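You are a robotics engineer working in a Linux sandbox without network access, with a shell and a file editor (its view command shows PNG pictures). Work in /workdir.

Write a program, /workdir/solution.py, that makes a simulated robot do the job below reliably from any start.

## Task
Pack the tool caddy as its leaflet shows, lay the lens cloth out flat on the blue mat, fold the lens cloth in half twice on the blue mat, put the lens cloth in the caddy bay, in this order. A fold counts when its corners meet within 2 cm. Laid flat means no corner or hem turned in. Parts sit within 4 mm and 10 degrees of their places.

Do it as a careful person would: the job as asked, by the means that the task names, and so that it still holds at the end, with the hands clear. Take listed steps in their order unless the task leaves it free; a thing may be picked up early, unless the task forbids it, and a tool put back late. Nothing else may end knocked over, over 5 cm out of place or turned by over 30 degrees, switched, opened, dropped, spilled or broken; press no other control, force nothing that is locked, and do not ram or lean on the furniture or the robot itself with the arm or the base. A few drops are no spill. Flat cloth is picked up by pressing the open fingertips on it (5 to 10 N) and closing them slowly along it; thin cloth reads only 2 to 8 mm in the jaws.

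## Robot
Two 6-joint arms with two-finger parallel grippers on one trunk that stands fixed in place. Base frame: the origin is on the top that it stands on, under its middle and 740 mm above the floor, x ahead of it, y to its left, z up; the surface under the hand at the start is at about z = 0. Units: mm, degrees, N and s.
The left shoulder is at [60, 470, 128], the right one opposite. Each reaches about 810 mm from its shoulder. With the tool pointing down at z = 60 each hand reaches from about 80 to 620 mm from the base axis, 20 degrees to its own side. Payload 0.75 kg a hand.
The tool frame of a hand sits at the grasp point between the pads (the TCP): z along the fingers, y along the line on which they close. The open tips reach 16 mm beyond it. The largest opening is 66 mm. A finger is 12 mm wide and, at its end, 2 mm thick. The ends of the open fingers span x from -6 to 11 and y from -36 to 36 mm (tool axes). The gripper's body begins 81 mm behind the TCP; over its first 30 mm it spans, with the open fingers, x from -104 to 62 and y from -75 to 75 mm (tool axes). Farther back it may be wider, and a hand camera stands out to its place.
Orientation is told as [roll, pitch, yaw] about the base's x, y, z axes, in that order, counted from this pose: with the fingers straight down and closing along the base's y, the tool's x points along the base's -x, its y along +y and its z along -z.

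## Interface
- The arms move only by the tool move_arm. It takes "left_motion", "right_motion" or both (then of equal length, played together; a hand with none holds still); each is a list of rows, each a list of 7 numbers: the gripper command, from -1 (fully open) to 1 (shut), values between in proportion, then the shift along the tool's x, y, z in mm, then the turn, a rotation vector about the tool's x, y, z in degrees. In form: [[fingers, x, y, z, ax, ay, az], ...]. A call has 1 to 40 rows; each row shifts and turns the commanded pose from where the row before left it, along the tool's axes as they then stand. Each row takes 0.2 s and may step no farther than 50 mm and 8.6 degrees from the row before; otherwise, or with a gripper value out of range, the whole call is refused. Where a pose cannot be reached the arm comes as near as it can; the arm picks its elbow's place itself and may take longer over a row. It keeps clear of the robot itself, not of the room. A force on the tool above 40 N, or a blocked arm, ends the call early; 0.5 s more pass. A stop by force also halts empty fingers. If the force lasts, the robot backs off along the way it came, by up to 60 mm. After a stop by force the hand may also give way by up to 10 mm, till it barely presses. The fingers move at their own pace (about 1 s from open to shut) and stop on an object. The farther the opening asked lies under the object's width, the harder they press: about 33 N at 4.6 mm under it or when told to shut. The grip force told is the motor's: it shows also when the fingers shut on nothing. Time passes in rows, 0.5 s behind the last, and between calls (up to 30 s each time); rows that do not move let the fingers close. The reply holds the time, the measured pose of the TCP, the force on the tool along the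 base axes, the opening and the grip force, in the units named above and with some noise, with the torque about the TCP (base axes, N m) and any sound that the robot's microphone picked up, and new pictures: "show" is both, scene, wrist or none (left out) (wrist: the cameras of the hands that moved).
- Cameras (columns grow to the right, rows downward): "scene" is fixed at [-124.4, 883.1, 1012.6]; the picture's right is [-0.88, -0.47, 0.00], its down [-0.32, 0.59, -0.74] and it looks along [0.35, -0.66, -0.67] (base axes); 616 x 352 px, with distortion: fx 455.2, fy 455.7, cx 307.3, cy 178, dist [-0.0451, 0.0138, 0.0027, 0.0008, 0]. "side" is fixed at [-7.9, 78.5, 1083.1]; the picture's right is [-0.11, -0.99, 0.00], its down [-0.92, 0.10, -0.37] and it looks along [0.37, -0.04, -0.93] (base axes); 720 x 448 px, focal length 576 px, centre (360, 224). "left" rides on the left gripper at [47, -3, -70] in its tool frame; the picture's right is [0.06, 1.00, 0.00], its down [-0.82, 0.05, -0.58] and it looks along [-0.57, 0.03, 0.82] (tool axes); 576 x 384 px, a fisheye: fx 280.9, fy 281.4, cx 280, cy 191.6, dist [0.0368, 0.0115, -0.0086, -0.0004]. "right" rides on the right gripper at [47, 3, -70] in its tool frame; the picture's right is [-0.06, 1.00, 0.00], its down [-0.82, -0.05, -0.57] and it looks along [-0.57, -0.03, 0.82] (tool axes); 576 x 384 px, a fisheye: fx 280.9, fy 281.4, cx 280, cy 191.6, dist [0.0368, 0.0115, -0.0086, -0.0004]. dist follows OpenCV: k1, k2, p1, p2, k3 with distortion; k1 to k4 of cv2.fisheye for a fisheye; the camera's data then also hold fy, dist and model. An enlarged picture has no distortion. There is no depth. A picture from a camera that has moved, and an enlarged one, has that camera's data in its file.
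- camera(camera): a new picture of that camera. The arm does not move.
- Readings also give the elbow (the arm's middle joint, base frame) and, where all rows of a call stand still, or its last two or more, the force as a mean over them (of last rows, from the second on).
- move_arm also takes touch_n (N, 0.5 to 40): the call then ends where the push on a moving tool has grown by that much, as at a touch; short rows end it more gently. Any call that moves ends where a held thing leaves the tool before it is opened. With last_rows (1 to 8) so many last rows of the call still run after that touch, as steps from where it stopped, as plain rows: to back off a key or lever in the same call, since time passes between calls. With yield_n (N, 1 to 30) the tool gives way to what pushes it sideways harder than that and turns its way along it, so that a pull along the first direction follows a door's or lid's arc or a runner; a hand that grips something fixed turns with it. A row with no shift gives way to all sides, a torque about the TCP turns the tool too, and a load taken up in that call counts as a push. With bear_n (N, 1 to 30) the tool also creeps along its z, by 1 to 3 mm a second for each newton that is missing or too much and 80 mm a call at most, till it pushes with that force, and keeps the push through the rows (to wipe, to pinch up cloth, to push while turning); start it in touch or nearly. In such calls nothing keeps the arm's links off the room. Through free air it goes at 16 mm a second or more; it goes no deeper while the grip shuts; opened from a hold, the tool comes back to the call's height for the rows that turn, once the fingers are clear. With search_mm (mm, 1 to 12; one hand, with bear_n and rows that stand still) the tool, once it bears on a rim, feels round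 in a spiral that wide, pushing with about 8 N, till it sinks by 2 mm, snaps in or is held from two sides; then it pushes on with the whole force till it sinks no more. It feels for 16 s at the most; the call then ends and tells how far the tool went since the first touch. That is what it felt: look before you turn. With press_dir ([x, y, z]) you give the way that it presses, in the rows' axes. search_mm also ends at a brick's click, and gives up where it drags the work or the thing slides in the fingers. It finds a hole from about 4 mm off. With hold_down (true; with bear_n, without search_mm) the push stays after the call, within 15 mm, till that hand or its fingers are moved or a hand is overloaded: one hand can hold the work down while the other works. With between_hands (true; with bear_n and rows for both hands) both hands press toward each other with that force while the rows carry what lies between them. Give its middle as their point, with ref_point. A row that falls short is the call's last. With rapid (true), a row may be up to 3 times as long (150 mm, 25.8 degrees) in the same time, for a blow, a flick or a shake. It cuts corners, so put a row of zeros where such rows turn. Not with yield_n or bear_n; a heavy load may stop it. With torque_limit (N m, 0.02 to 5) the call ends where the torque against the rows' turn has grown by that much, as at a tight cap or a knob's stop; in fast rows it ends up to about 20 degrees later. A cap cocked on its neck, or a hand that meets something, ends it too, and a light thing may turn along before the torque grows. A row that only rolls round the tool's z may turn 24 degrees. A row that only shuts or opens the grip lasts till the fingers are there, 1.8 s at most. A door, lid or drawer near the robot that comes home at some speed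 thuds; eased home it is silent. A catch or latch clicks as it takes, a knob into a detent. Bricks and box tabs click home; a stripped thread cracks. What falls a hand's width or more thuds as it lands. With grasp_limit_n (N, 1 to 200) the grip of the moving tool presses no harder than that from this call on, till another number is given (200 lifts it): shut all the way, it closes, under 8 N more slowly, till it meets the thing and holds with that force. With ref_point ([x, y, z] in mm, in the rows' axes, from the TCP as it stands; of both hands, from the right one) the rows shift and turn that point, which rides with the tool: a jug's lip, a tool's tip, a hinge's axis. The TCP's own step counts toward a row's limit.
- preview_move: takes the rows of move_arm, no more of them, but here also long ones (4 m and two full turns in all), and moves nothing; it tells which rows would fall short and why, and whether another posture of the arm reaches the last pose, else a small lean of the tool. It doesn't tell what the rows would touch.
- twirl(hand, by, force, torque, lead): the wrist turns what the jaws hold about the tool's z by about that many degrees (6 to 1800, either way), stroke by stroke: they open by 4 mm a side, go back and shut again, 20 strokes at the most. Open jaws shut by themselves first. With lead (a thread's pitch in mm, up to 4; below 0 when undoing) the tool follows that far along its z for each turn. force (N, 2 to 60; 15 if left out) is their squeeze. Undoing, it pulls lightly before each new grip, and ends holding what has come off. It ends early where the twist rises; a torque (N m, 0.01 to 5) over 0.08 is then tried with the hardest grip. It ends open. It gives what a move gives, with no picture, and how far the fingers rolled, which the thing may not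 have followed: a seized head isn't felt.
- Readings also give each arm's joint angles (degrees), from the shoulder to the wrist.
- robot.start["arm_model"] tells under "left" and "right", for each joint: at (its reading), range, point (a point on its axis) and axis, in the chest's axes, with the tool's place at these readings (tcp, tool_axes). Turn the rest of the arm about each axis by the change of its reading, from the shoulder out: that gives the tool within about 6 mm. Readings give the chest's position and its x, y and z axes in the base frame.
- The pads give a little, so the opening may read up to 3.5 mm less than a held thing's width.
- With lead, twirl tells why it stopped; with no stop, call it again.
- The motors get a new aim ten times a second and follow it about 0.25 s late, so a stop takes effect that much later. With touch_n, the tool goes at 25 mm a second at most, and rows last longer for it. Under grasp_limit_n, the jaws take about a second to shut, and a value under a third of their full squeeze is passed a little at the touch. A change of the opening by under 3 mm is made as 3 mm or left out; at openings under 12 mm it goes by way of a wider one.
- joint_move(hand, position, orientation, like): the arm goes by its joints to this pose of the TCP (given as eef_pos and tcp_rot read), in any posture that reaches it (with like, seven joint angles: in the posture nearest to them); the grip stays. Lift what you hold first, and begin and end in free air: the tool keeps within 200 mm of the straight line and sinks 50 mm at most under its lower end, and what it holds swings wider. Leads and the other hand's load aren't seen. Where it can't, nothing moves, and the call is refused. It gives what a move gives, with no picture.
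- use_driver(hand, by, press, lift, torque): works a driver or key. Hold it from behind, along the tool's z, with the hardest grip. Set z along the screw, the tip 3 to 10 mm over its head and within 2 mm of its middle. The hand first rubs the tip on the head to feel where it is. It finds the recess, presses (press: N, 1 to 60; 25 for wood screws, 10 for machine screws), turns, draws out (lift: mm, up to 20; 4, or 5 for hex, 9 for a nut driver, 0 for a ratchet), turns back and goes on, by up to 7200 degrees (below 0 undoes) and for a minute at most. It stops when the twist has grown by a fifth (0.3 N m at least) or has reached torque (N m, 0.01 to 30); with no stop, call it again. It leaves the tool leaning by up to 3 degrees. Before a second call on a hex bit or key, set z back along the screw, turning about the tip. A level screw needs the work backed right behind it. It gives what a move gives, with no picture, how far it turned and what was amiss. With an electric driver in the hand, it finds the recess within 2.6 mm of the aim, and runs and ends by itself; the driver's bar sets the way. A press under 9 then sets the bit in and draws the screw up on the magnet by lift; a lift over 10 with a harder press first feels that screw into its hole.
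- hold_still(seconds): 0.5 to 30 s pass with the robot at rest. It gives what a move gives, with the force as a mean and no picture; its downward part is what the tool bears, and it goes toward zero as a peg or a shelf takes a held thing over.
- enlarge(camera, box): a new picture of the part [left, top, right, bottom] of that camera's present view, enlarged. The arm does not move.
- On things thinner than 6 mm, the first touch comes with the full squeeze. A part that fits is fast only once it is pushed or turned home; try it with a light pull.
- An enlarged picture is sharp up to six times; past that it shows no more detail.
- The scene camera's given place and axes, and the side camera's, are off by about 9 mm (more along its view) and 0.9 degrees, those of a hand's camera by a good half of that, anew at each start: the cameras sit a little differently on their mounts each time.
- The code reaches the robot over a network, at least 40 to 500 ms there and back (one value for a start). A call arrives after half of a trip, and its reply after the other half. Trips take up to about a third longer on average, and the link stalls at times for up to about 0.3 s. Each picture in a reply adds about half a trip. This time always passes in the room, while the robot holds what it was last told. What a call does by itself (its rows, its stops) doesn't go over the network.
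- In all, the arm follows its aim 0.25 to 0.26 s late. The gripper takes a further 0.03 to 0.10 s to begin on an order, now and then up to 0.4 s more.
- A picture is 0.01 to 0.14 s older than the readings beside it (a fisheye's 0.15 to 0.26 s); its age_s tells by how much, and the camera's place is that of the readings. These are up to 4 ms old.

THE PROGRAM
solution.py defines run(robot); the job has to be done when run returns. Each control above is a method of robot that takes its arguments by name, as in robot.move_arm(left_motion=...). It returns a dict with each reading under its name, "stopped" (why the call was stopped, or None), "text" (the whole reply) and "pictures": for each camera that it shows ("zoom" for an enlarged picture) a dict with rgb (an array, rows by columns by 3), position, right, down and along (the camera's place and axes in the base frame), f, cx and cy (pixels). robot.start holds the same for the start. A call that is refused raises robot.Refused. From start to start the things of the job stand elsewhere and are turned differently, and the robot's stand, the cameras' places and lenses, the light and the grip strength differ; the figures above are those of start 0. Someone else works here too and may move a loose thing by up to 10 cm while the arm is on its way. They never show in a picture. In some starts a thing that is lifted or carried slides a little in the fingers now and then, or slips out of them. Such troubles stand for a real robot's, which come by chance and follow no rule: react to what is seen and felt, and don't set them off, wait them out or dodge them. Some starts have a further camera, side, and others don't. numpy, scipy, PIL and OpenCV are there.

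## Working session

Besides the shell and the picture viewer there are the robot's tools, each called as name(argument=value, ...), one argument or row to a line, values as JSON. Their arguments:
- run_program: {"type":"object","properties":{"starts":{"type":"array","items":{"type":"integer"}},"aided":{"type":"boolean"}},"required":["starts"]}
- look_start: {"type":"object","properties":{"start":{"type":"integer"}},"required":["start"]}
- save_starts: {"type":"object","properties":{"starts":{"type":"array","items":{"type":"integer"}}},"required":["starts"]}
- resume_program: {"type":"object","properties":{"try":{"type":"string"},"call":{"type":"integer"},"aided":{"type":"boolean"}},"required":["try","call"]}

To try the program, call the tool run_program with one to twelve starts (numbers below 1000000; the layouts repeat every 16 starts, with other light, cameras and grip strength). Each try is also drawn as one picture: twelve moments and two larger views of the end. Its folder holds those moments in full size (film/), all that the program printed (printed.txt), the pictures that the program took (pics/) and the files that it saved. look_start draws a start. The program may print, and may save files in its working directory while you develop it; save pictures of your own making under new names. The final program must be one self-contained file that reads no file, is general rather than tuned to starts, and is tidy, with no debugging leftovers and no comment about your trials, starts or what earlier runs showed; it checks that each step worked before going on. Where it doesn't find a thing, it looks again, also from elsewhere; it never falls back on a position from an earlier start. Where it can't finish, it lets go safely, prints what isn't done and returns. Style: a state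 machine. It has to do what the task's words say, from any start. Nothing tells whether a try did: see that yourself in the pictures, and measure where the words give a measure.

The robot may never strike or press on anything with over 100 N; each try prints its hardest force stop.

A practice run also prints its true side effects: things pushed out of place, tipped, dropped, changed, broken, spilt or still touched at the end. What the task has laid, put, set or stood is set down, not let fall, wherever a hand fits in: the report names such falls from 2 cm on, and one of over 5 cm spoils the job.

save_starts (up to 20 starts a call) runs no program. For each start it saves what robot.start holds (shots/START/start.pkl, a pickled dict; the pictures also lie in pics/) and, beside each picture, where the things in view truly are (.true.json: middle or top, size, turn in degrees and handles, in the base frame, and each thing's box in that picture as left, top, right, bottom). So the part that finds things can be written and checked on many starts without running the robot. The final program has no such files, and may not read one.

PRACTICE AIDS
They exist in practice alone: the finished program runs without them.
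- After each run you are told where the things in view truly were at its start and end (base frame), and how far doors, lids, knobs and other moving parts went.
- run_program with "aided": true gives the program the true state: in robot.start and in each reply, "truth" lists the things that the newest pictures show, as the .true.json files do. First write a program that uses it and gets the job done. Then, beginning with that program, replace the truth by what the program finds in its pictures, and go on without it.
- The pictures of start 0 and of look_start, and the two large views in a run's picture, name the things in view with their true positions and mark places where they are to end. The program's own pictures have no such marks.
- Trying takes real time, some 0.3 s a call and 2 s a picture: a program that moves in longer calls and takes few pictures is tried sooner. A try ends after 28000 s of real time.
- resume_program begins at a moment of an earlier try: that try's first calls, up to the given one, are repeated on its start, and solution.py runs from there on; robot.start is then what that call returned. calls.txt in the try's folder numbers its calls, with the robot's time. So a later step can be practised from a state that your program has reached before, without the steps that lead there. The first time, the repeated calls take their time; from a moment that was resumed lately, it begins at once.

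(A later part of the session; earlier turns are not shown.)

```bash
cd /workdir; cat src/g_packing.py
```

```text
# ---------------------------------------------------------------- packing

# The leaflet's steps 2 to 4, each as (kind of part, pocket).
LEAFLET_STEPS = (
    (("black spool", "black spool"), ("red spool", "red spool"), ("tip cleaner", "tip cleaner"),
     ("solder spool", "solder spool")),
    (("flux bottle", "flux bottle"), ("battery", "right battery"), ("battery", "left battery"),
     ("multimeter", "multimeter")),
    (("tip pack", "tip pack"), ("solder pump", "solder pump")),
)
POCKET_DEPTH = FOAM_TOP - POCKET_FLOOR
PADS = frame((3.4, 0, 8))


@dataclass(eq=False)
class Part:
    shape: Shape
    pocket: str
    pose: np.ndarray = None     # None while it is not known where the part is
    score: float = 0.0
    packed: bool = False

    @property
    def body(self):
        return self.shape.hull.placed(self.pose)

    def seats(self):
        """The poses in the caddy's axes in which the part sits as the leaflet shows."""
        return [upright(*POCKETS[self.pocket].middle, yaw - 90, POCKET_FLOOR)
                for yaw in np.arange(0, 360, self.shape.period or 20)]


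@dataclass
class Grasp:
    in_hand: np.ndarray         # the part's pose in the tool's axes
    width: float
    opening: float = 0.0        # of the fingers as they come down
    seat: np.ndarray = None
    edges: tuple = ()           # as the hand's camera saw them when the fingers had shut

    def tool(self, pose):
        return pose @ inverse(self.in_hand)

    @property
    def shortfall(self):
        """How far above the pocket's floor the part still is when the fingertips reach the foam."""
        corners = grid((TIP_FAR[0], TIP_NEAR[0]), (0,), (TIP[2],))
        return max(0.0, POCKET_DEPTH + 0.8 - apply(inverse(self.in_hand), corners)[:, 2].min())

    def play(self, *spread):
        """Covariance in the part's axes, from its freedom between the pads in the tool's axes."""
        moves = np.array([step_between(self.in_hand, PADS @ step(0.01 * axis) @ inverse(PADS) @ self.in_hand) / 0.01
                          for axis in np.diag(spread)])
        return moves.T @ moves


def grasps(shape, lean):
    """The ways of holding a part from above with the fingers leaning so."""
    for yaw in np.arange(0, 360, 90 if shape.period else 15):
        width = shape.size[1 if yaw % 180 == 0 else 0]
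        if width < WIDEST - 10:
            point = about_z(yaw) @ (7 * np.sin(np.radians(lean)), 0, shape.grip_height)
            yield Grasp(inverse(fingers_at(point, yaw, lean)), width)


class Packing:
    """The states that put the parts into their pockets, one after the other, with the right hand."""

    SURVEY = (((150, -250), 70, -25), ((310, -350), 25, -20), ((330, -540), -15, -20), ((520, -540), -10, -10),
              ((660, -470), 0, 0), ((500, -360), 15, -10), ((560, -330), 40, -10), ((620, -600), -30, 0),
              ((640, -420), -40, 5), ((420, -450), -60, -15), ((420, -260), 80, -15), ((230, -330), -20, -20),
              ((90, -200), 110, -20), ((220, -600), -60, -25))
    SURE, LIKELY = 0.75, 0.6
    TAPS = np.vstack([np.zeros(3), ring(1.4, 0, 5), ring(2.6, 0, 8)])

    def __init__(self, place, then):
        self.place, self.arm, self.then = place, place.right, then
        self.parts = [Part(SHAPES[kind], pocket) for parts in LEAFLET_STEPS for kind, pocket in parts]
        self.part = self.grasp = None
        self.proud = 0.0
        self.bias = np.eye(4)
        self.spurned = []           # tool poses that did not get a part picked up
        self.tries = Counter()

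    # ------------------------------------------------------------ what is where

    @property
    def loose(self):
        return [part for part in self.parts if not part.packed]

    @property
    def filled(self):
        return [part.pocket for part in self.parts if part.packed]

    def bodies(self, but=None):
        return [part.body for part in self.parts if part.pose is not None and part is not but]

    @property
    def fixed(self):
        return self.place.furniture + [CADDY.placed(self.place.caddy)]

    def confirm(self, picture, part):
        """Checks a loose part against a picture, and forgets its place if it is plainly not there."""
        search = Search(picture, part.shape, self.fixed + self.bodies(part))
        if search.marks(part.pose)[1] < 0.75:
            return False
        found = search.fit(levelled(part.pose), ON_TABLE, reaches=(8, 5, 3, 2, 2))
        if found.score < self.SURE:
            found = max(found, search.near(levelled(part.pose)), key=lambda sighting: sighting.score)
        if found.score > self.LIKELY:
            part.pose, part.score = found.pose, max(part.score, found.score)
        elif found.score < 0.35 or part is self.part:
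            part.pose, part.score = None, 0.0
        return found.score > self.LIKELY

    def discover(self, picture):
        """Looks in a picture for the parts whose place is not sure."""
        low, high = (-40, self.place.right_edge), (770, self.place.right_edge + 570)
        shapes = dict.fromkeys(part.shape for part in self.loose if part.score < self.SURE)
        sightings = [(found, shape) for shape in shapes
                     for found in Search(picture, shape, self.fixed).anywhere(low, high)
                     if found.score > self.LIKELY and found.in_view > 0.7]
        for found, shape in sorted(sightings, key=lambda entry: -entry[0].score):
            middle = apply(found.pose, [shape.middle])
            rivals = [part for part in self.loose if part.pose is not None and part.body.distance(middle)[0] < 6]
            part = min((part for part in self.loose if part.shape is shape), key=lambda part: (part not in rivals, part.score))
            if all(other.score < found.score for other in rivals + [part]):
                for other in rivals:
                    other.pose, other.score = None, 0.0
                part.pose, part.score = found.pose, found.score

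    def observe(self, picture):
        """Brings the loose parts up to date. Tells whether the one in work was seen in its place."""
        seen = [part for part in self.loose if part.pose is not None and self.confirm(picture, part)]
        self.discover(picture)
        return self.part in seen

    def see_caddy(self, picture, pose):
        """Fits the caddy, with the part in work at a pose, and notes how far off the tool was reckoned."""
        solids = self.bodies(self.part) + [self.part.shape.hull.placed(pose)]
        fit = self.place.locator.caddy(picture, self.filled, solids, least=25)
        self.bias = picture.tool @ inverse(self.arm.pose)
        for part in self.parts:
            if part.packed:
                part.pose = self.place.caddy @ part.seats()[0]
        return fit

    def see_held(self, picture):
        """Measures how far the part has slid in the fingers. Tells whether it is still held."""
        grasp = self.grasp
        expected = picture.tool @ grasp.in_hand
        self.see_caddy(picture, expected)
        expected = picture.tool @ grasp.in_hand
        spread = grasp.play(1.0, 0.2, 0.5, 0.2, 3.0, 0.3) + np.diag([0, 0, 8.0, 0, 0, 0]) ** 2
        fits = [fit_edges(picture, lambda eye: grasp.edges, expected, spread, raised(expected, -slide),
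                          (8, 6, 4, 3, 3), Search(picture, self.part.shape).masked) for slide in (0, 3, 6, 9, 13, 18)]
        fit = max(fits, key=lambda fit: fit.share - 0.04 * np.sqrt(abs(fit.change[2])))
        if fit.share > 0.7 and (fit.change[2] < -1.0 or abs(fit.change[2]) > 2.5 or tilt_of(step(fit.change)) > 2.5):
            grasp.in_hand = inverse(picture.tool) @ fit.pose
        return self.holds

    @property
    def holds(self):
        return -5 < self.arm.opening - self.grasp.width < 3

    # ------------------------------------------------------------ planning

    def room_for(self, tool, opening, fixed, bodies):
        return min(hand_gap(raised(tool, height), opening, fixed, bodies) for height in (0, 25))

    def best_opening(self, tool, width, fixed, bodies):
        """Cost and width of the opening that best passes between the part and its neighbours."""
        best = (np.inf, width + 16.0)
        for spare in (8, 6, 4):
            if crowding(spare) < best[0]:
                gap = self.room_for(tool, width + 2 * spare, fixed, bodies)
                best = min(best, (crowding(spare) + crowding(gap), width + 2.0 * spare))
        return best

    def best_seat(self, grasp, twist):
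        """Cost and pose of the easiest way to seat the part with a grasp."""
        fixed, bodies = self.place.furniture, self.bodies(self.part)
        best = (np.inf, None)
        for seat in self.part.seats():
            tool = raised(grasp.tool(self.place.caddy @ seat), grasp.shortfall)
            if self.arm.at_ease(tool) and self.arm.reaches(raised(tool, 70)) and abs(self.arm.twist(tool)) < 160:
                gap = self.room_for(tool, grasp.width + 7, fixed, bodies)
                cost = crowding(gap + 2) + 0.01 * abs(self.arm.twist(tool)) + 0.01 * abs(self.arm.twist(tool) - twist)
                best = min(best, (cost, seat), key=lambda entry: entry[0])
        return best

    def plan(self):
        """The easiest grasp that picks the part up where it is and also seats it."""
        fixed, bodies = self.fixed, self.bodies(self.part)
        best = (np.inf, None)
        for lean in sorted(span(36, 6), key=abs):
            picks = []
            for grasp in grasps(self.part.shape, lean):
                tool = grasp.tool(self.part.pose)
                twist = self.arm.twist(tool)
                cost = abs(lean) / 5 + 0.005 * abs(twist) + 0.02 * min(abs(twist - self.arm.joints[5]), 60)
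                cost += 5 * sum(np.linalg.norm(step_between(tool, other)) < 28 for other in self.spurned)
                if cost < best[0] and self.arm.at_ease(tool) and abs(twist) < 160:
                    tightness, grasp.opening = self.best_opening(tool, grasp.width, fixed, bodies)
                    picks.append((cost + tightness, grasp, twist))
            for cost, grasp, twist in sorted(picks, key=lambda entry: entry[0])[:4]:
                if cost < best[0]:
                    seating, grasp.seat = self.best_seat(grasp, twist)
                    best = min(best, (cost + seating, grasp), key=lambda entry: entry[0])
        return best[1]

    def viewpoint(self):
        """Tool pose a little behind and above the grasp, clear of the part's neighbours."""
        shape, tool = self.part.shape, self.grasp.tool(self.part.pose)
        tops = [body.corners[:, 2].max() + 12 for body in self.bodies() if body.distance(tool[None, :3, 3])[0] < 80]
        height = max(shape.size[2] + 30, *tops) - shape.grip_height
        poses = (self.arm.eased(moved(tool, height * UP + tool[:3, 0] * (1, 1, 0) * back))
                 for back in (8 + shape.size[0] / 6, 0))
        return max(poses, key=lambda pose: min(10, hand_gap(pose, WIDEST, self.place.furniture)))

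    def carrying_path(self, goal):
        """Lowest way on which the held part and the hand clear everything: up, then over to the goal."""
        arm, in_hand, fixed, bodies = self.arm, self.grasp.in_hand, self.fixed, self.bodies(self.part)

        def clear(tool):
            return (clearance(apply(tool @ in_hand, self.part.shape.hull.points), fixed + bodies) > 11
                    and hand_gap(tool, self.grasp.width, fixed, bodies) > 8)

        for height in (45, 62, 75, 105):
            ends = [arm.eased(raised(end, height - (end @ in_hand)[2, 3])) for end in (arm.pose, goal)]
            for close, route in zip(arm.routes(*ends, 12), arm.routes(*ends, 30)):
                if all(map(clear, close)):
                    return arm.through([raised(arm.pose, 12), ends[0], ends[0]], 15) + route
        return arm.through([raised(arm.pose, 12), ends[0], ends[0]], 15) + route

    def over_pocket(self, height):
        """Tool pose that holds the part in line with its pocket, that high above the floor."""
        return inverse(self.bias) @ self.grasp.tool(raised(self.place.caddy @ self.grasp.seat, height))

    @property
    def hover(self):
        return POCKET_DEPTH + 4 + (self.grasp.shortfall > 3)

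    @property
    def offset(self):
        """The held part's place with regard to its seat."""
        return (self.bias @ self.arm.pose @ self.grasp.in_hand - self.place.caddy @ self.grasp.seat)[:3, 3]

    # ------------------------------------------------------------ states

    def survey(self):
        self.attempt("survey", 8, "a part for the caddy cannot be found")
        self.part = None
        self.arm.set_opening(WIDEST)
        for (x, y), yaw, ahead in self.SURVEY:
            self.observe(self.place.view(self.arm, gaze((x, y, 0), 330, yaw, ahead)))
            if all(part.score > self.SURE for part in self.loose):
                break
        return self.choose if all(part.pose is not None for part in self.loose) else self.survey

    def choose(self):
        if not self.loose:
            return self.then
        if any(part.pose is None for part in self.loose):
            return self.survey
        self.part = self.loose[0]
        self.attempt(self.part.pocket, 8, f"the {self.part.pocket} could not be packed")
        self.grasp = self.plan()
        if self.grasp is None:
            raise Failed(f"there is no way to pick up the {self.part.pocket}")
        return self.approach

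    def approach(self):
        """Looks at the part from close above."""
        tool = self.grasp.tool(self.part.pose)
        self.arm.set_opening(max(self.grasp.opening, 50))
        self.place.travel(self.arm, self.viewpoint(), look=True)
        if not self.observe(self.place.look(self.arm)) or any(part.pose is None for part in self.loose):
            return self.choose
        self.grasp = self.plan()
        if self.grasp is None or np.linalg.norm(step_between(tool, self.grasp.tool(self.part.pose))) > 25:
            return self.choose
        return self.take

    def take(self):
        """Brings the fingers down round the part, checks that it is between them, and shuts them."""
        place, arm, part, grasp = self.place, self.arm, self.part, self.grasp
        tool = grasp.tool(part.pose)
        arm.set_opening(grasp.opening)
        over = arm.eased(raised(tool, part.shape.size[2] - part.shape.grip_height + 12))
        if not place.move(arm, arm.eased(raised(tool, arm.pose[2, 3] - tool[2, 3])), over, over, tool, pace=12, look=True):
            return self.back_off
        found = Search(place.look(arm), part.shape).fit(part.pose, ON_TABLE / 4, reaches=(14, 10, 6, 4, 3, 3))
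        if found.score < 0.5:
            return self.back_off
        part.pose = found.pose
        place.settle(arm, grasp.tool(part.pose), across=1.5, along=1.5, angle=2.0, tries=2)
        grasp.in_hand = inverse(arm.pose) @ part.pose
        grasp.in_hand[1, 3] = 0
        place.grip([arm], 0, look=True)
        return self.feel if self.holds else self.back_off

    def feel(self):
        """Measures how the part sits between the shut fingers."""
        grasp, picture = self.grasp, self.place.look(self.arm)
        search = Search(picture, self.part.shape)
        found = search.fit(picture.tool @ grasp.in_hand, grasp.play(1.5, 0.8, 1.0, 0.6, 1.0, 1.2),
                           reaches=(12, 8, 6, 4, 3, 3))
        if found.score > 0.5:
            grasp.in_hand = inverse(picture.tool) @ found.pose
        grasp.edges = search.trace(picture.tool @ grasp.in_hand)
        return self.carry

    def back_off(self):
        """Opens the fingers and lifts them clear."""
        self.spurned.append(self.grasp.tool(self.part.pose))
        self.place.grip([self.arm], self.grasp.opening, 1)
        self.place.move(self.arm, self.arm.eased(raised(self.arm.pose, 70)), pace=15)
        return self.choose

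    def carry(self):
        place, arm = self.place, self.arm
        self.bias = np.eye(4)
        goal = self.over_pocket(0)
        place.follow({arm: self.carrying_path(moved(goal, -20 * goal[:3, 0]))}, look=True)
        return self.align if self.holds and self.see_held(place.look(arm)) else self.release

    def align(self):
        """Holds the part just over its pocket."""
        place, arm = self.place, self.arm
        self.attempt((self.part.pocket, "align"), 6, f"the {self.part.pocket} does not go into its pocket")
        place.move(arm, self.over_pocket(max(self.hover, self.offset[2])), self.over_pocket(self.hover),
                   pace=10, look=True)
        for _ in range(3):
            if not self.holds or not self.see_held(place.look(arm)):
                return self.release
            far_off = np.hypot(*self.offset[:2]) > 2
            place.settle(arm, self.over_pocket(self.hover), across=0.5, along=1.5, angle=0.5, tries=3)
            if not far_off:
                break
        return self.insert

    def insert(self):
        """Lowers the part into its pocket. Where it meets the foam, it is tried again a little aside."""
        place, arm = self.place, self.arm
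        entry = POCKET_DEPTH - np.clip(8 / arm.stiffness, 3.5, 5.5)
        place.move(arm, self.over_pocket(entry), pace=3, free=False)
        for aside in self.TAPS:
            if not self.holds:
                return self.release
            if self.offset[2] < POCKET_DEPTH - 2:
                return self.sink
            over = moved(self.over_pocket(self.hover), aside)
            place.move(arm, raised(arm.pose, self.hover - self.offset[2]), over, over, over,
                       moved(self.over_pocket(entry), aside), pace=3, free=False)
            if not aside.any() and self.has_slid():
                break
        return self.withdraw

    def has_slid(self):
        before = self.grasp.in_hand
        self.see_held(self.place.look(self.arm))
        return self.grasp.in_hand is not before

    def sink(self):
        """Lowers the part until it stands on the pocket's floor, or the fingertips reach the foam."""
        place, arm, grasp = self.place, self.arm, self.grasp
        for beyond in (-0.5, 2.0):
            place.move(arm, raised(arm.pose, grasp.shortfall - beyond - self.offset[2]), pace=3, free=False)
            if not self.holds or self.offset[2] < grasp.shortfall + 2.3:
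                return self.release
        return self.release if self.has_slid() and self.offset[2] < grasp.shortfall + 2.3 else self.withdraw

    def withdraw(self):
        self.place.move(self.arm, raised(self.arm.pose, self.hover + 3 - self.offset[2]), pace=4, free=False)
        return self.align

    def release(self):
        """Lets the part go, and looks from above whether it is in its pocket."""
        place, arm, part, grasp = self.place, self.arm, self.part, self.grasp
        felt_home = self.holds and self.offset[2] < 2.3
        place.grip([arm], grasp.width + 7, 2)
        clear = raised(arm.pose, part.shape.size[2] - part.shape.grip_height + 15)
        place.move(arm, arm.eased(clear), pace=12, free=False)
        arm.set_opening(WIDEST)
        over = self.over_pocket(0)
        back = moved(over, over[:3, 0] * (1, 1, 0) * 30)
        place.move(arm, arm.eased(raised(clear, max(0, 115 - clear[2, 3]))), arm.eased(raised(back, 135 - back[2, 3])),
                   look=True)
        picture = place.look(arm)
        place.calibration.loosen("caddy", (1.0, 1.0, 0.3))
        self.see_caddy(picture, place.caddy @ grasp.seat)
        part.pose = place.caddy @ grasp.seat
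        if not Search(picture, part.shape, self.bodies(part)).seated(part.pose):
            return self.lost
        part.packed = felt_home
        return self.choose if felt_home else self.press_home

    def press_home(self):
        """Feels with the fingertips how high the part's top is, and rubs it home if it stands proud."""
        place, arm, part, grasp = self.place, self.arm, self.part, self.grasp
        width = max(8.0, grasp.width - 14)
        arm.set_opening(width)
        tool = grasp.tool(part.pose)
        tips = apply(tool, np.array([TIP_NEAR, TIP_FAR] * 2) * (1, 0, 1) + grid((0,), (-width / 2, width / 2), (0, 0)))
        top = POCKET_FLOOR + part.shape.top(apply(inverse(part.pose), tips))
        touch = inverse(self.bias) @ raised(tool, top - tips[:, 2].min())
        press = raised(touch, -np.clip(5 / arm.stiffness, 1.5, 4.0))
        place.move(arm, raised(touch, arm.pose[2, 3] - touch[2, 3]), raised(touch, 12), pace=15)
        place.move(arm, raised(press, 1), pace=3, free=False)
        rub = [moved(press, part.pose[:3, :3] @ (x, y, 0)) for x, y in ((5, 0), (-5, 0), (0, 0), (0, 2.5), (0, -2.5), (0, 0))]
        for _ in range(2):
            if arm.pose[2, 3] - touch[2, 3] > 2.0:
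                place.move(arm, *rub, pace=2.5, free=False)
        self.proud = arm.pose[2, 3] - touch[2, 3]
        part.packed = self.proud < 3.0
        place.move(arm, raised(touch, 25), pace=10, free=False)
        return self.choose if part.packed else self.regrip

    def regrip(self):
        """Takes a part that stands proud in its pocket out again."""
        place, arm, grasp = self.place, self.arm, self.grasp
        tool = self.over_pocket(max(grasp.shortfall, min(self.proud, POCKET_DEPTH)))
        place.grip([arm], grasp.width + 8, 1)
        place.move(arm, raised(tool, 15), tool, pace=6, free=False)
        place.grip([arm], 0)
        if not self.holds:
            return self.release
        grasp.in_hand = inverse(self.bias @ arm.pose) @ raised(self.part.pose, self.proud)
        place.move(arm, raised(arm.pose, 25), pace=6, free=False, look=True)
        return self.feel

    def lost(self):
        self.part.pose, self.part.score = None, 0.0
        return self.choose

    def attempt(self, what, most, complaint):
        self.tries[what] += 1
        if self.tries[what] > most:
            raise Failed(complaint)


def crowding(gap):
    """Cost of passing something that closely."""
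    return np.inf if gap < 0.5 else 0.3 * max(0.0, 8 - gap) ** 2
```

```bash
cd /workdir; cat src/e_parts.py; for f in dev/log.py dev/packlog.py dev/p1.py build.py go.sh; do echo "#### $f"; cat $f; done
```

```text
# ---------------------------------------------------------------- the parts

def rounded_block(length, width, height, radius):
    """A block that stands on its origin, its edges rounded off."""
    half = np.array([length, width, height]) / 2
    insets = [radius * np.roll(inset, shift) for inset in ((0.0, 0.8, 0.8), (0.3, 0.3, 1.0)) for shift in range(3)]
    corners = np.vstack([(half - inset) * grid((-1, 1), (-1, 1), (-1, 1)) for inset in insets])
    return Solid(corners + half[2] * UP)


def rod(height, *levels, sides=16):
    """A body that lies along x at a height, through the given (radius, x) levels."""
    points = np.vstack([ring(radius, x, sides) for radius, x in levels])
    return Solid(points[:, (2, 0, 1)] + height * UP)


def disc(radius, height, x=0.0, y=0.0):
    return drum((radius, height), (radius, height + 0.05)).placed(frame((x, y, 0)))


def patch(xs, ys, height):
    return block(xs, ys, (height, height + 0.05))


@dataclass(eq=False)
class Shape:
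    """What a part looks like. Its axes stand under its middle, with x along its length."""

    pieces: list            # (solid, colour); the first colour is the telling one
    size: tuple
    period: float           # the turn after which it looks the same; 0 if it is round
    grip_height: float      # of the fingertips, when they hold it
    vague: int = 0          # so many of the first pieces have no exact outline

    def __post_init__(self):
        self.colour = self.pieces[0][1]
        self.hull = Solid(np.vstack([solid.corners for solid, _ in self.pieces]), spacing=5)
        self.middle = self.size[2] / 2 * UP
        self.yaws = np.arange(0, self.period or 1, 10.0)

    def edges(self, eye):
        found = []
        for solid, _ in self.pieces[self.vague:]:
            points, tangents = solid.edges(eye)
            lifted = points + 0.6 * unit(eye - points)
            free = ~np.any([other.hides(eye, lifted) for other, _ in self.pieces], axis=0)
            found.append((points[free], tangents[free]))
        return tuple(np.vstack(arrays) for arrays in zip(*found))

    def top(self, points):
        """Height of the part under the highest of some places."""
        shares = [solid.entry(point + 100 * UP, point[None])[0] for point in level(points, 0) for solid, _ in self.pieces]
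        return 100 * (1 - min(shares))

    def marks(self, picture, eye):
        """Marks for the part's colours, and for the lack of its colour round it, as an eye sees it."""
        sight = unit(self.middle - eye)
        across = unit(np.cross(sight, (0.6, 0.8, 0.01)))
        steps_across = span(np.linalg.norm(self.size) / 2 + 7, np.sqrt(self.size[0] * self.size[1]) / 12)
        targets = self.middle + grid(steps_across, steps_across) @ [across, np.cross(sight, across)]
        targets = targets[np.isfinite(self.hull.entry(eye, targets, 6))]
        entries = np.array([solid.entry(eye, targets) for solid, _ in self.pieces])
        share = entries.min(0)
        hit = np.isfinite(share)
        points = eye + share[hit, None] * (targets[hit] - eye)
        shown = np.array([colour for _, colour in self.pieces])[entries.argmin(0)[hit]]
        marks = [(points[shown == colour], picture.colours[colour], 3.0 if colour == self.colour else 1.0)
                 for colour in dict.fromkeys(colour for _, colour in self.pieces) if colour]
        marks.append((targets[np.isinf(self.hull.entry(eye, targets, 1.0))], picture.colours[self.colour], -3.0))
        return [mark for mark in marks if len(mark[0])]


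SHAPES = {
    "black spool": Shape([(drum((16, 0), (16, 34)), "dark")], (32, 32, 34), 0, 17),
    "red spool": Shape([(drum((16, 0), (16, 34)), "red"), (disc(4.7, 34), "")], (32, 32, 34), 0, 17),
    "solder spool": Shape([(disc(20.1, 29.9), "blue"), (disc(4.7, 30), ""), (disc(20.1, 0), "blue"),
                           (drum((17.4, 0.1), (17.4, 29.8)), "")], (40, 40, 30), 0, 15),
    "tip cleaner": Shape([(disc(15, 27.8), "yellow"), (drum((19, 0), (19, 27.5)), "plain")], (38, 38, 28), 0, 14, 1),
    "flux bottle": Shape([(drum((7.7, 53), (7.7, 64.8), (1.9, 77.5)), "red"),
                          (drum((14.2, 0), (14.2, 44.2), (7.7, 53)), "light")], (28, 28, 78), 0, 26),
    "battery": Shape([(rounded_block(16.8, 25.9, 45, 1.7), "orange"), (disc(3.7, 48, y=-6.4), ""),
                      (disc(3.7, 48, y=6.4), "")], (17, 26, 48), 180, 24),
    "multimeter": Shape([(rounded_block(84.3, 50, 26, 3.6), "yellow"),
                         (patch((-38.5, 38.5), (-19.8, 19.8), 26), "plain"),
                         (patch((-35.5, -4.7), (-15.3, 15.3), 26.1), "light"),
                         (disc(12, 29, x=17), "dark")], (84, 50, 29), 360, 14),
    "tip pack": Shape([(rounded_block(27.6, 23.8, 34.2, 1.5), "purple")], (28, 24, 34), 180, 17),
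    "solder pump": Shape([(rod(10.5, (11.3, -48.2), (11.3, 49.8), sides=8), "green"),
                          (rod(10.5, (7.2, 49.8), (1.7, 70.3)), "light"),
                          (rod(10.5, (2.5, -64.6), (2.5, -48.2), sides=8), ""),
                          (rod(10.5, (7.5, -70), (7.5, -64.6)), "dark")], (140, 21, 21), 360, 5),
}
ON_TABLE = np.diag([4.0, 4.0, 1.0, 0.4, 0.4, 8.0]) ** 2


@dataclass
class Sighting:
    pose: np.ndarray
    score: float            # 1 if colours and edges are all as they should be
    in_view: float          # share of the part that nothing hid


class Search:
    """Looks for one kind of part in one picture, in which some solids may hide it."""

    def __init__(self, picture, shape, solids=()):
        self.picture, self.shape, self.solids = picture, shape, solids
        self.eye = picture.camera[:3, 3]

    def masked(self, points):
        return ~self.picture.shows(points) | hidden_by(self.solids, self.eye, points)

    def marks(self, pose):
        """The marks that can be seen with the part at a pose, and their share of all."""
        marks = self.shape.marks(self.picture, apply(inverse(pose), self.eye))
        seen = ~self.masked(apply(pose, np.vstack([points for points, _, _ in marks])))
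        seen = np.split(seen, np.cumsum([len(points) for points, _, _ in marks])[:-1])
        return [(points[free], image, weight) for (points, image, weight), free in zip(marks, seen)], seen[0].mean()

    def fit(self, expected, spread, start=None, reaches=(5, 3, 2, 2)):
        """The part, fitted by its edges."""
        if not self.shape.period:
            unturned = np.array([1, 1, 1, 1, 1, 0.01])
            spread = spread * np.outer(unturned, unturned)
        fit = fit_edges(self.picture, self.shape.edges, expected, spread, start, reaches, self.masked)
        marks, in_view = self.marks(fit.pose)
        return Sighting(fit.pose, 0.65 * best_pose(self.picture, [fit.pose], marks)[1] + 0.35 * fit.share, in_view)

    def trace(self, pose):
        """The part's clear edges just as the picture has them, as points and tangents in its axes."""
        local = inverse(self.picture.camera) @ pose
        eye = inverse(local)[:3, 3]
        points, tangents = self.shape.edges(eye)
        across = unit(np.cross(tangents, points - eye))
        pixels = self.picture.pixels(apply(local, points))
        per_mm = self.picture.pixels(apply(local, points + across)) - pixels
        offsets, strength = self.picture.find_edges(pixels, unit(per_mm), 6)
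        clear = (strength > 8) & ~self.masked(apply(pose, points))
        return (points + across * (offsets / np.linalg.norm(per_mm, axis=1))[:, None])[clear], tangents[clear]

    def seated(self, seat):
        """Whether the part shows above the foam as it does in its seat."""
        spread = np.diag([0.7, 0.7, 0.3, 0.3, 0.3, 1.0 if self.shape.period else 0.01]) ** 2
        fit = fit_edges(self.picture, self.shape.edges, seat, spread, None, (5, 4, 3, 3),
                        lambda points: self.masked(points) | (points[:, 2] < FOAM_TOP + 1))
        points, image, _ = self.marks(fit.pose)[0][0]
        points = points[apply(fit.pose, points)[:, 2] > FOAM_TOP + 1]
        coloured = len(points) and best_pose(self.picture, [fit.pose], [(points, image, 1.0)])[1] > 0.72
        return fit.share > 0.42 and (coloured or self.shape.colour == "dark")

    def _shifted(self, pose, *grids):
        """Score and pose of the best match among level shifts, each grid a (reach, spacing)."""
        marks = self.marks(pose)[0]
        for reach, spacing in grids:
            shifts = level(grid(span(reach, spacing), span(reach, spacing)), 0)
            pose, score = best_pose(self.picture, [moved(pose, shift) for shift in shifts], marks)
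        return score, pose

    def near(self, pose, turns=(0,)):
        """The part near a pose, at the best of some turns."""
        score, pose = self._shifted(pose, (30, 6))
        tries = [self._shifted(pose @ frame(rotation=about_z(angle)), (6, 3), (1.5, 1.5))
                 for angle in (turns if score > 0.35 else turns[:1])]
        tries.sort(key=lambda entry: -entry[0])
        return max((self.fit(turned, ON_TABLE) for _, turned in tries[:4]), key=lambda found: found.score)

    def anywhere(self, low, high, count=4):
        """Sightings of what looks most like the part in a region of the table."""
        def allowed(points):
            feet = level(points, 10)
            return ~self.masked(points) & np.all([solid.distance(feet) > 0 for solid in self.solids], axis=0)

        turns = {0: (0,), 180: np.arange(0, 180, 15), 360: (0, -4, 4)}[self.shape.period]
        marks = self.shape.marks(self.picture, 2000 * UP)
        poses = find_flat(self.picture, marks, self.shape.yaws, low, high, 4.0, count, allowed)
        return [self.near(pose, turns) for pose in poses if best_pose(self.picture, [pose], marks[:1])[1] > 0.25]
#### dev/log.py
import pickle, time, base64, traceback
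LOG={}
def say(*a):
    if 'f' not in LOG: LOG['f']=open('say.txt','w')
    print('[%d]'%len(LOG['robot'].calls),*a,file=LOG['f'],flush=True)
class Logged:
    def __init__(self, robot):
        self._robot=robot; self.start=robot.start; self.Refused=robot.Refused; self.calls=[]; self.notes=[]
    def __getattr__(self, name):
        def call(**kw):
            r=getattr(self._robot,name)(**kw)
            slim=dict(r); slim['pictures']={k:{**v,'rgb':int(v['rgb'].sum())} for k,v in r.get('pictures',{}).items()}
            self.calls.append((name,kw,slim))
            if r.get('stopped') or 'out of reach' in r['text']: say('  call',name,'stopped:',(r['stopped'] or 'OUT OF REACH')[:90])
            return r
        return call
    def note(self,*a): self.notes.append((len(self.calls),)+a)
    def save(self):
        pickle.dump((dict(self.start),self.calls,self.notes),open('log.pkl','wb'))
def snapshot(body):
    return dict(room=(body.right_edge,), cal=body.calibration.__dict__, arms={a.side:(a.aim,a.grip,a.friction.__dict__) for a in (body.left,body.right)})
def restore(robot,snap):
    body=Workplace.__new__(Workplace); body.robot=robot; body.reply=robot.start
    body.calibration=Calibration.__new__(Calibration); body.calibration.__dict__.update(snap['cal'])
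    body.left,body.right=(Arm(robot,body.calibration,s) for s in ('left','right'))
    for a in (body.left,body.right):
        a.aim,a.grip,f=snap['arms'][a.side]; a.friction.__dict__.update(f); a.lost=False
    body.locator=Locator(body.calibration)
    body.backdrop=[s.placed(body.caddy) for s in (LEAFLET,WALL)]; body.right_edge=body.caddy[1,3]-470
    return body
def snap(body,tag=''):
    body.robot.note('snap',pickle.dumps(snapshot(body))); pass
def begin(robot):
    if 'SNAP' in globals(): return restore(robot,pickle.loads(base64.b64decode(SNAP)))
    w=Workplace(robot); w.get_ready(); snap(w); return w
def shot(w,box=None,cam='side'):
    r=w.robot.enlarge(camera=cam,box=box) if box else w.robot.camera(camera=cam)
    c=truth(r,'lens cloth')
    if c: print(' [%d]'%len(w.robot.calls),' '.join('%d,%d,%d'%tuple(p) for p in c[0]['own_corners']),c[0]['lies_open'],int(c[0]['top_z']))
    return c[0] if c else None
def truth(reply,name):
    return [t for t in (reply.get('truth') or []) if t['name']==name]
def run(robot):
    np.set_printoptions(suppress=True,precision=2,linewidth=200)
    robot=LOG['robot']=Logged(robot)
    try: trial(robot)
    except Exception: say(traceback.format_exc()); print(traceback.format_exc()[-300:])
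    finally: robot.save()
#### dev/packlog.py
def spy(cls,name,show):
    f=getattr(cls,name)
    def g(self,*a,**k):
        r=f(self,*a,**k); show(self,r,*a); return r
    setattr(cls,name,g)
FITS=[]
spy(Search,'fit',lambda s,r,*a:FITS.append(r))
def held_line(p,r,picture):
    g=p.grasp; say('    held',np.round([f.score for f in FITS],2),'in_hand',(inverse(PADS)@g.in_hand)[:3,3].round(1),g.in_hand[:3,2].round(3),'open',p.arm.opening,'off',p.offset.round(1)); FITS.clear()
    LOG['robot'].note('held',p.part.pocket,picture.tool,picture.camera,g.in_hand.copy())
spy(Packing,'see_held',held_line)
spy(Packing,'see_caddy',lambda p,r,*a:(FITS.clear(),say('    caddy',r and (r.matches,round(r.share,2),r.change.round(1)),'bias',((p.bias@p.arm.pose)-p.arm.pose)[:3,3].round(1))))
spy(Packing,'observe',lambda p,r,*a:(FITS.clear(),say('    seen',r,' '.join('%.2f'%q.score for q in p.loose))))
spy(Body,'settle',lambda b,r,arm,pose:say('    settle',r,(arm.pose-pose)[:3,3].round(1),step_between(arm.pose,pose)[3:].round(1)))
def pack(w):
    p=Packing(w,None); state=p.survey
    while state:
        name=state.__name__; t0=time.process_time()
        try: state=state()
        except Failed as e: say('FAILED',e); print('FAILED',e); break
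        g=p.grasp; extra=''
        if name in('choose','approach') and g and p.part and p.part.pose is not None:
            T=g.tool(p.part.pose); extra=f'at {p.part.pose[:3,3].round(1)} yaw {yaw_of(T@frame(rotation=POINTING_DOWN)):.0f} lean {180-tilt_of(T):.0f} open {g.opening:.0f} seat twist {p.arm.twist(g.tool(w.caddy@g.seat)):.0f}'
        if name in('align','insert'): extra=f'off {p.offset.round(1)} F {p.arm.force}'
        if name=='release': extra=f'score {p.last.score:.2f} {step_between(w.caddy@g.seat,p.last.pose).round(1)}'; snap(w)
        say(name,p.part and p.part.pocket,extra,'t=%d cpu=%.1f'%(w.reply['time_s'],time.process_time()-t0)); w.robot.note('state',name,p.part and p.part.pocket)
    print({k if isinstance(k,str) else k[0]+'*':v for k,v in p.tries.items() if v>1},int(w.reply['time_s']))
    return p
#### dev/p1.py
def trial(robot):
    w=begin(robot); pack(w); w.park(w.right); snap(w)
#### build.py
import sys,glob,pickle,base64
s=''.join(open(f).read() for f in sorted(glob.glob('/workdir/src/*.py')))
open('/workdir/lib.py','w').write(s)
for f in sys.argv[1:]:
    if '@' in f:   # run@call : embed the snapshot taken at that call
        run,call=f.split('@'); notes=pickle.load(open(f'/workdir/runs/{run}/log.pkl','rb'))[2]
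        blob=[n[2] for n in notes if n[1]=='snap' and n[0]==int(call)][-1]
        s+='\n\nSNAP=%r\n'%base64.b64encode(blob)
    else: s+='\n\n'+open(f).read()
open('/workdir/solution.py','w').write(s)
compile(s,'solution.py','exec')
#### go.sh
#!/bin/bash
# go.sh V script snapshot
echo "V=$1" > tmp/v.py; python3 build.py dev/log.py dev/cloth.py dev/plan.py dev/exp.py tmp/v.py "${@:2}"
```

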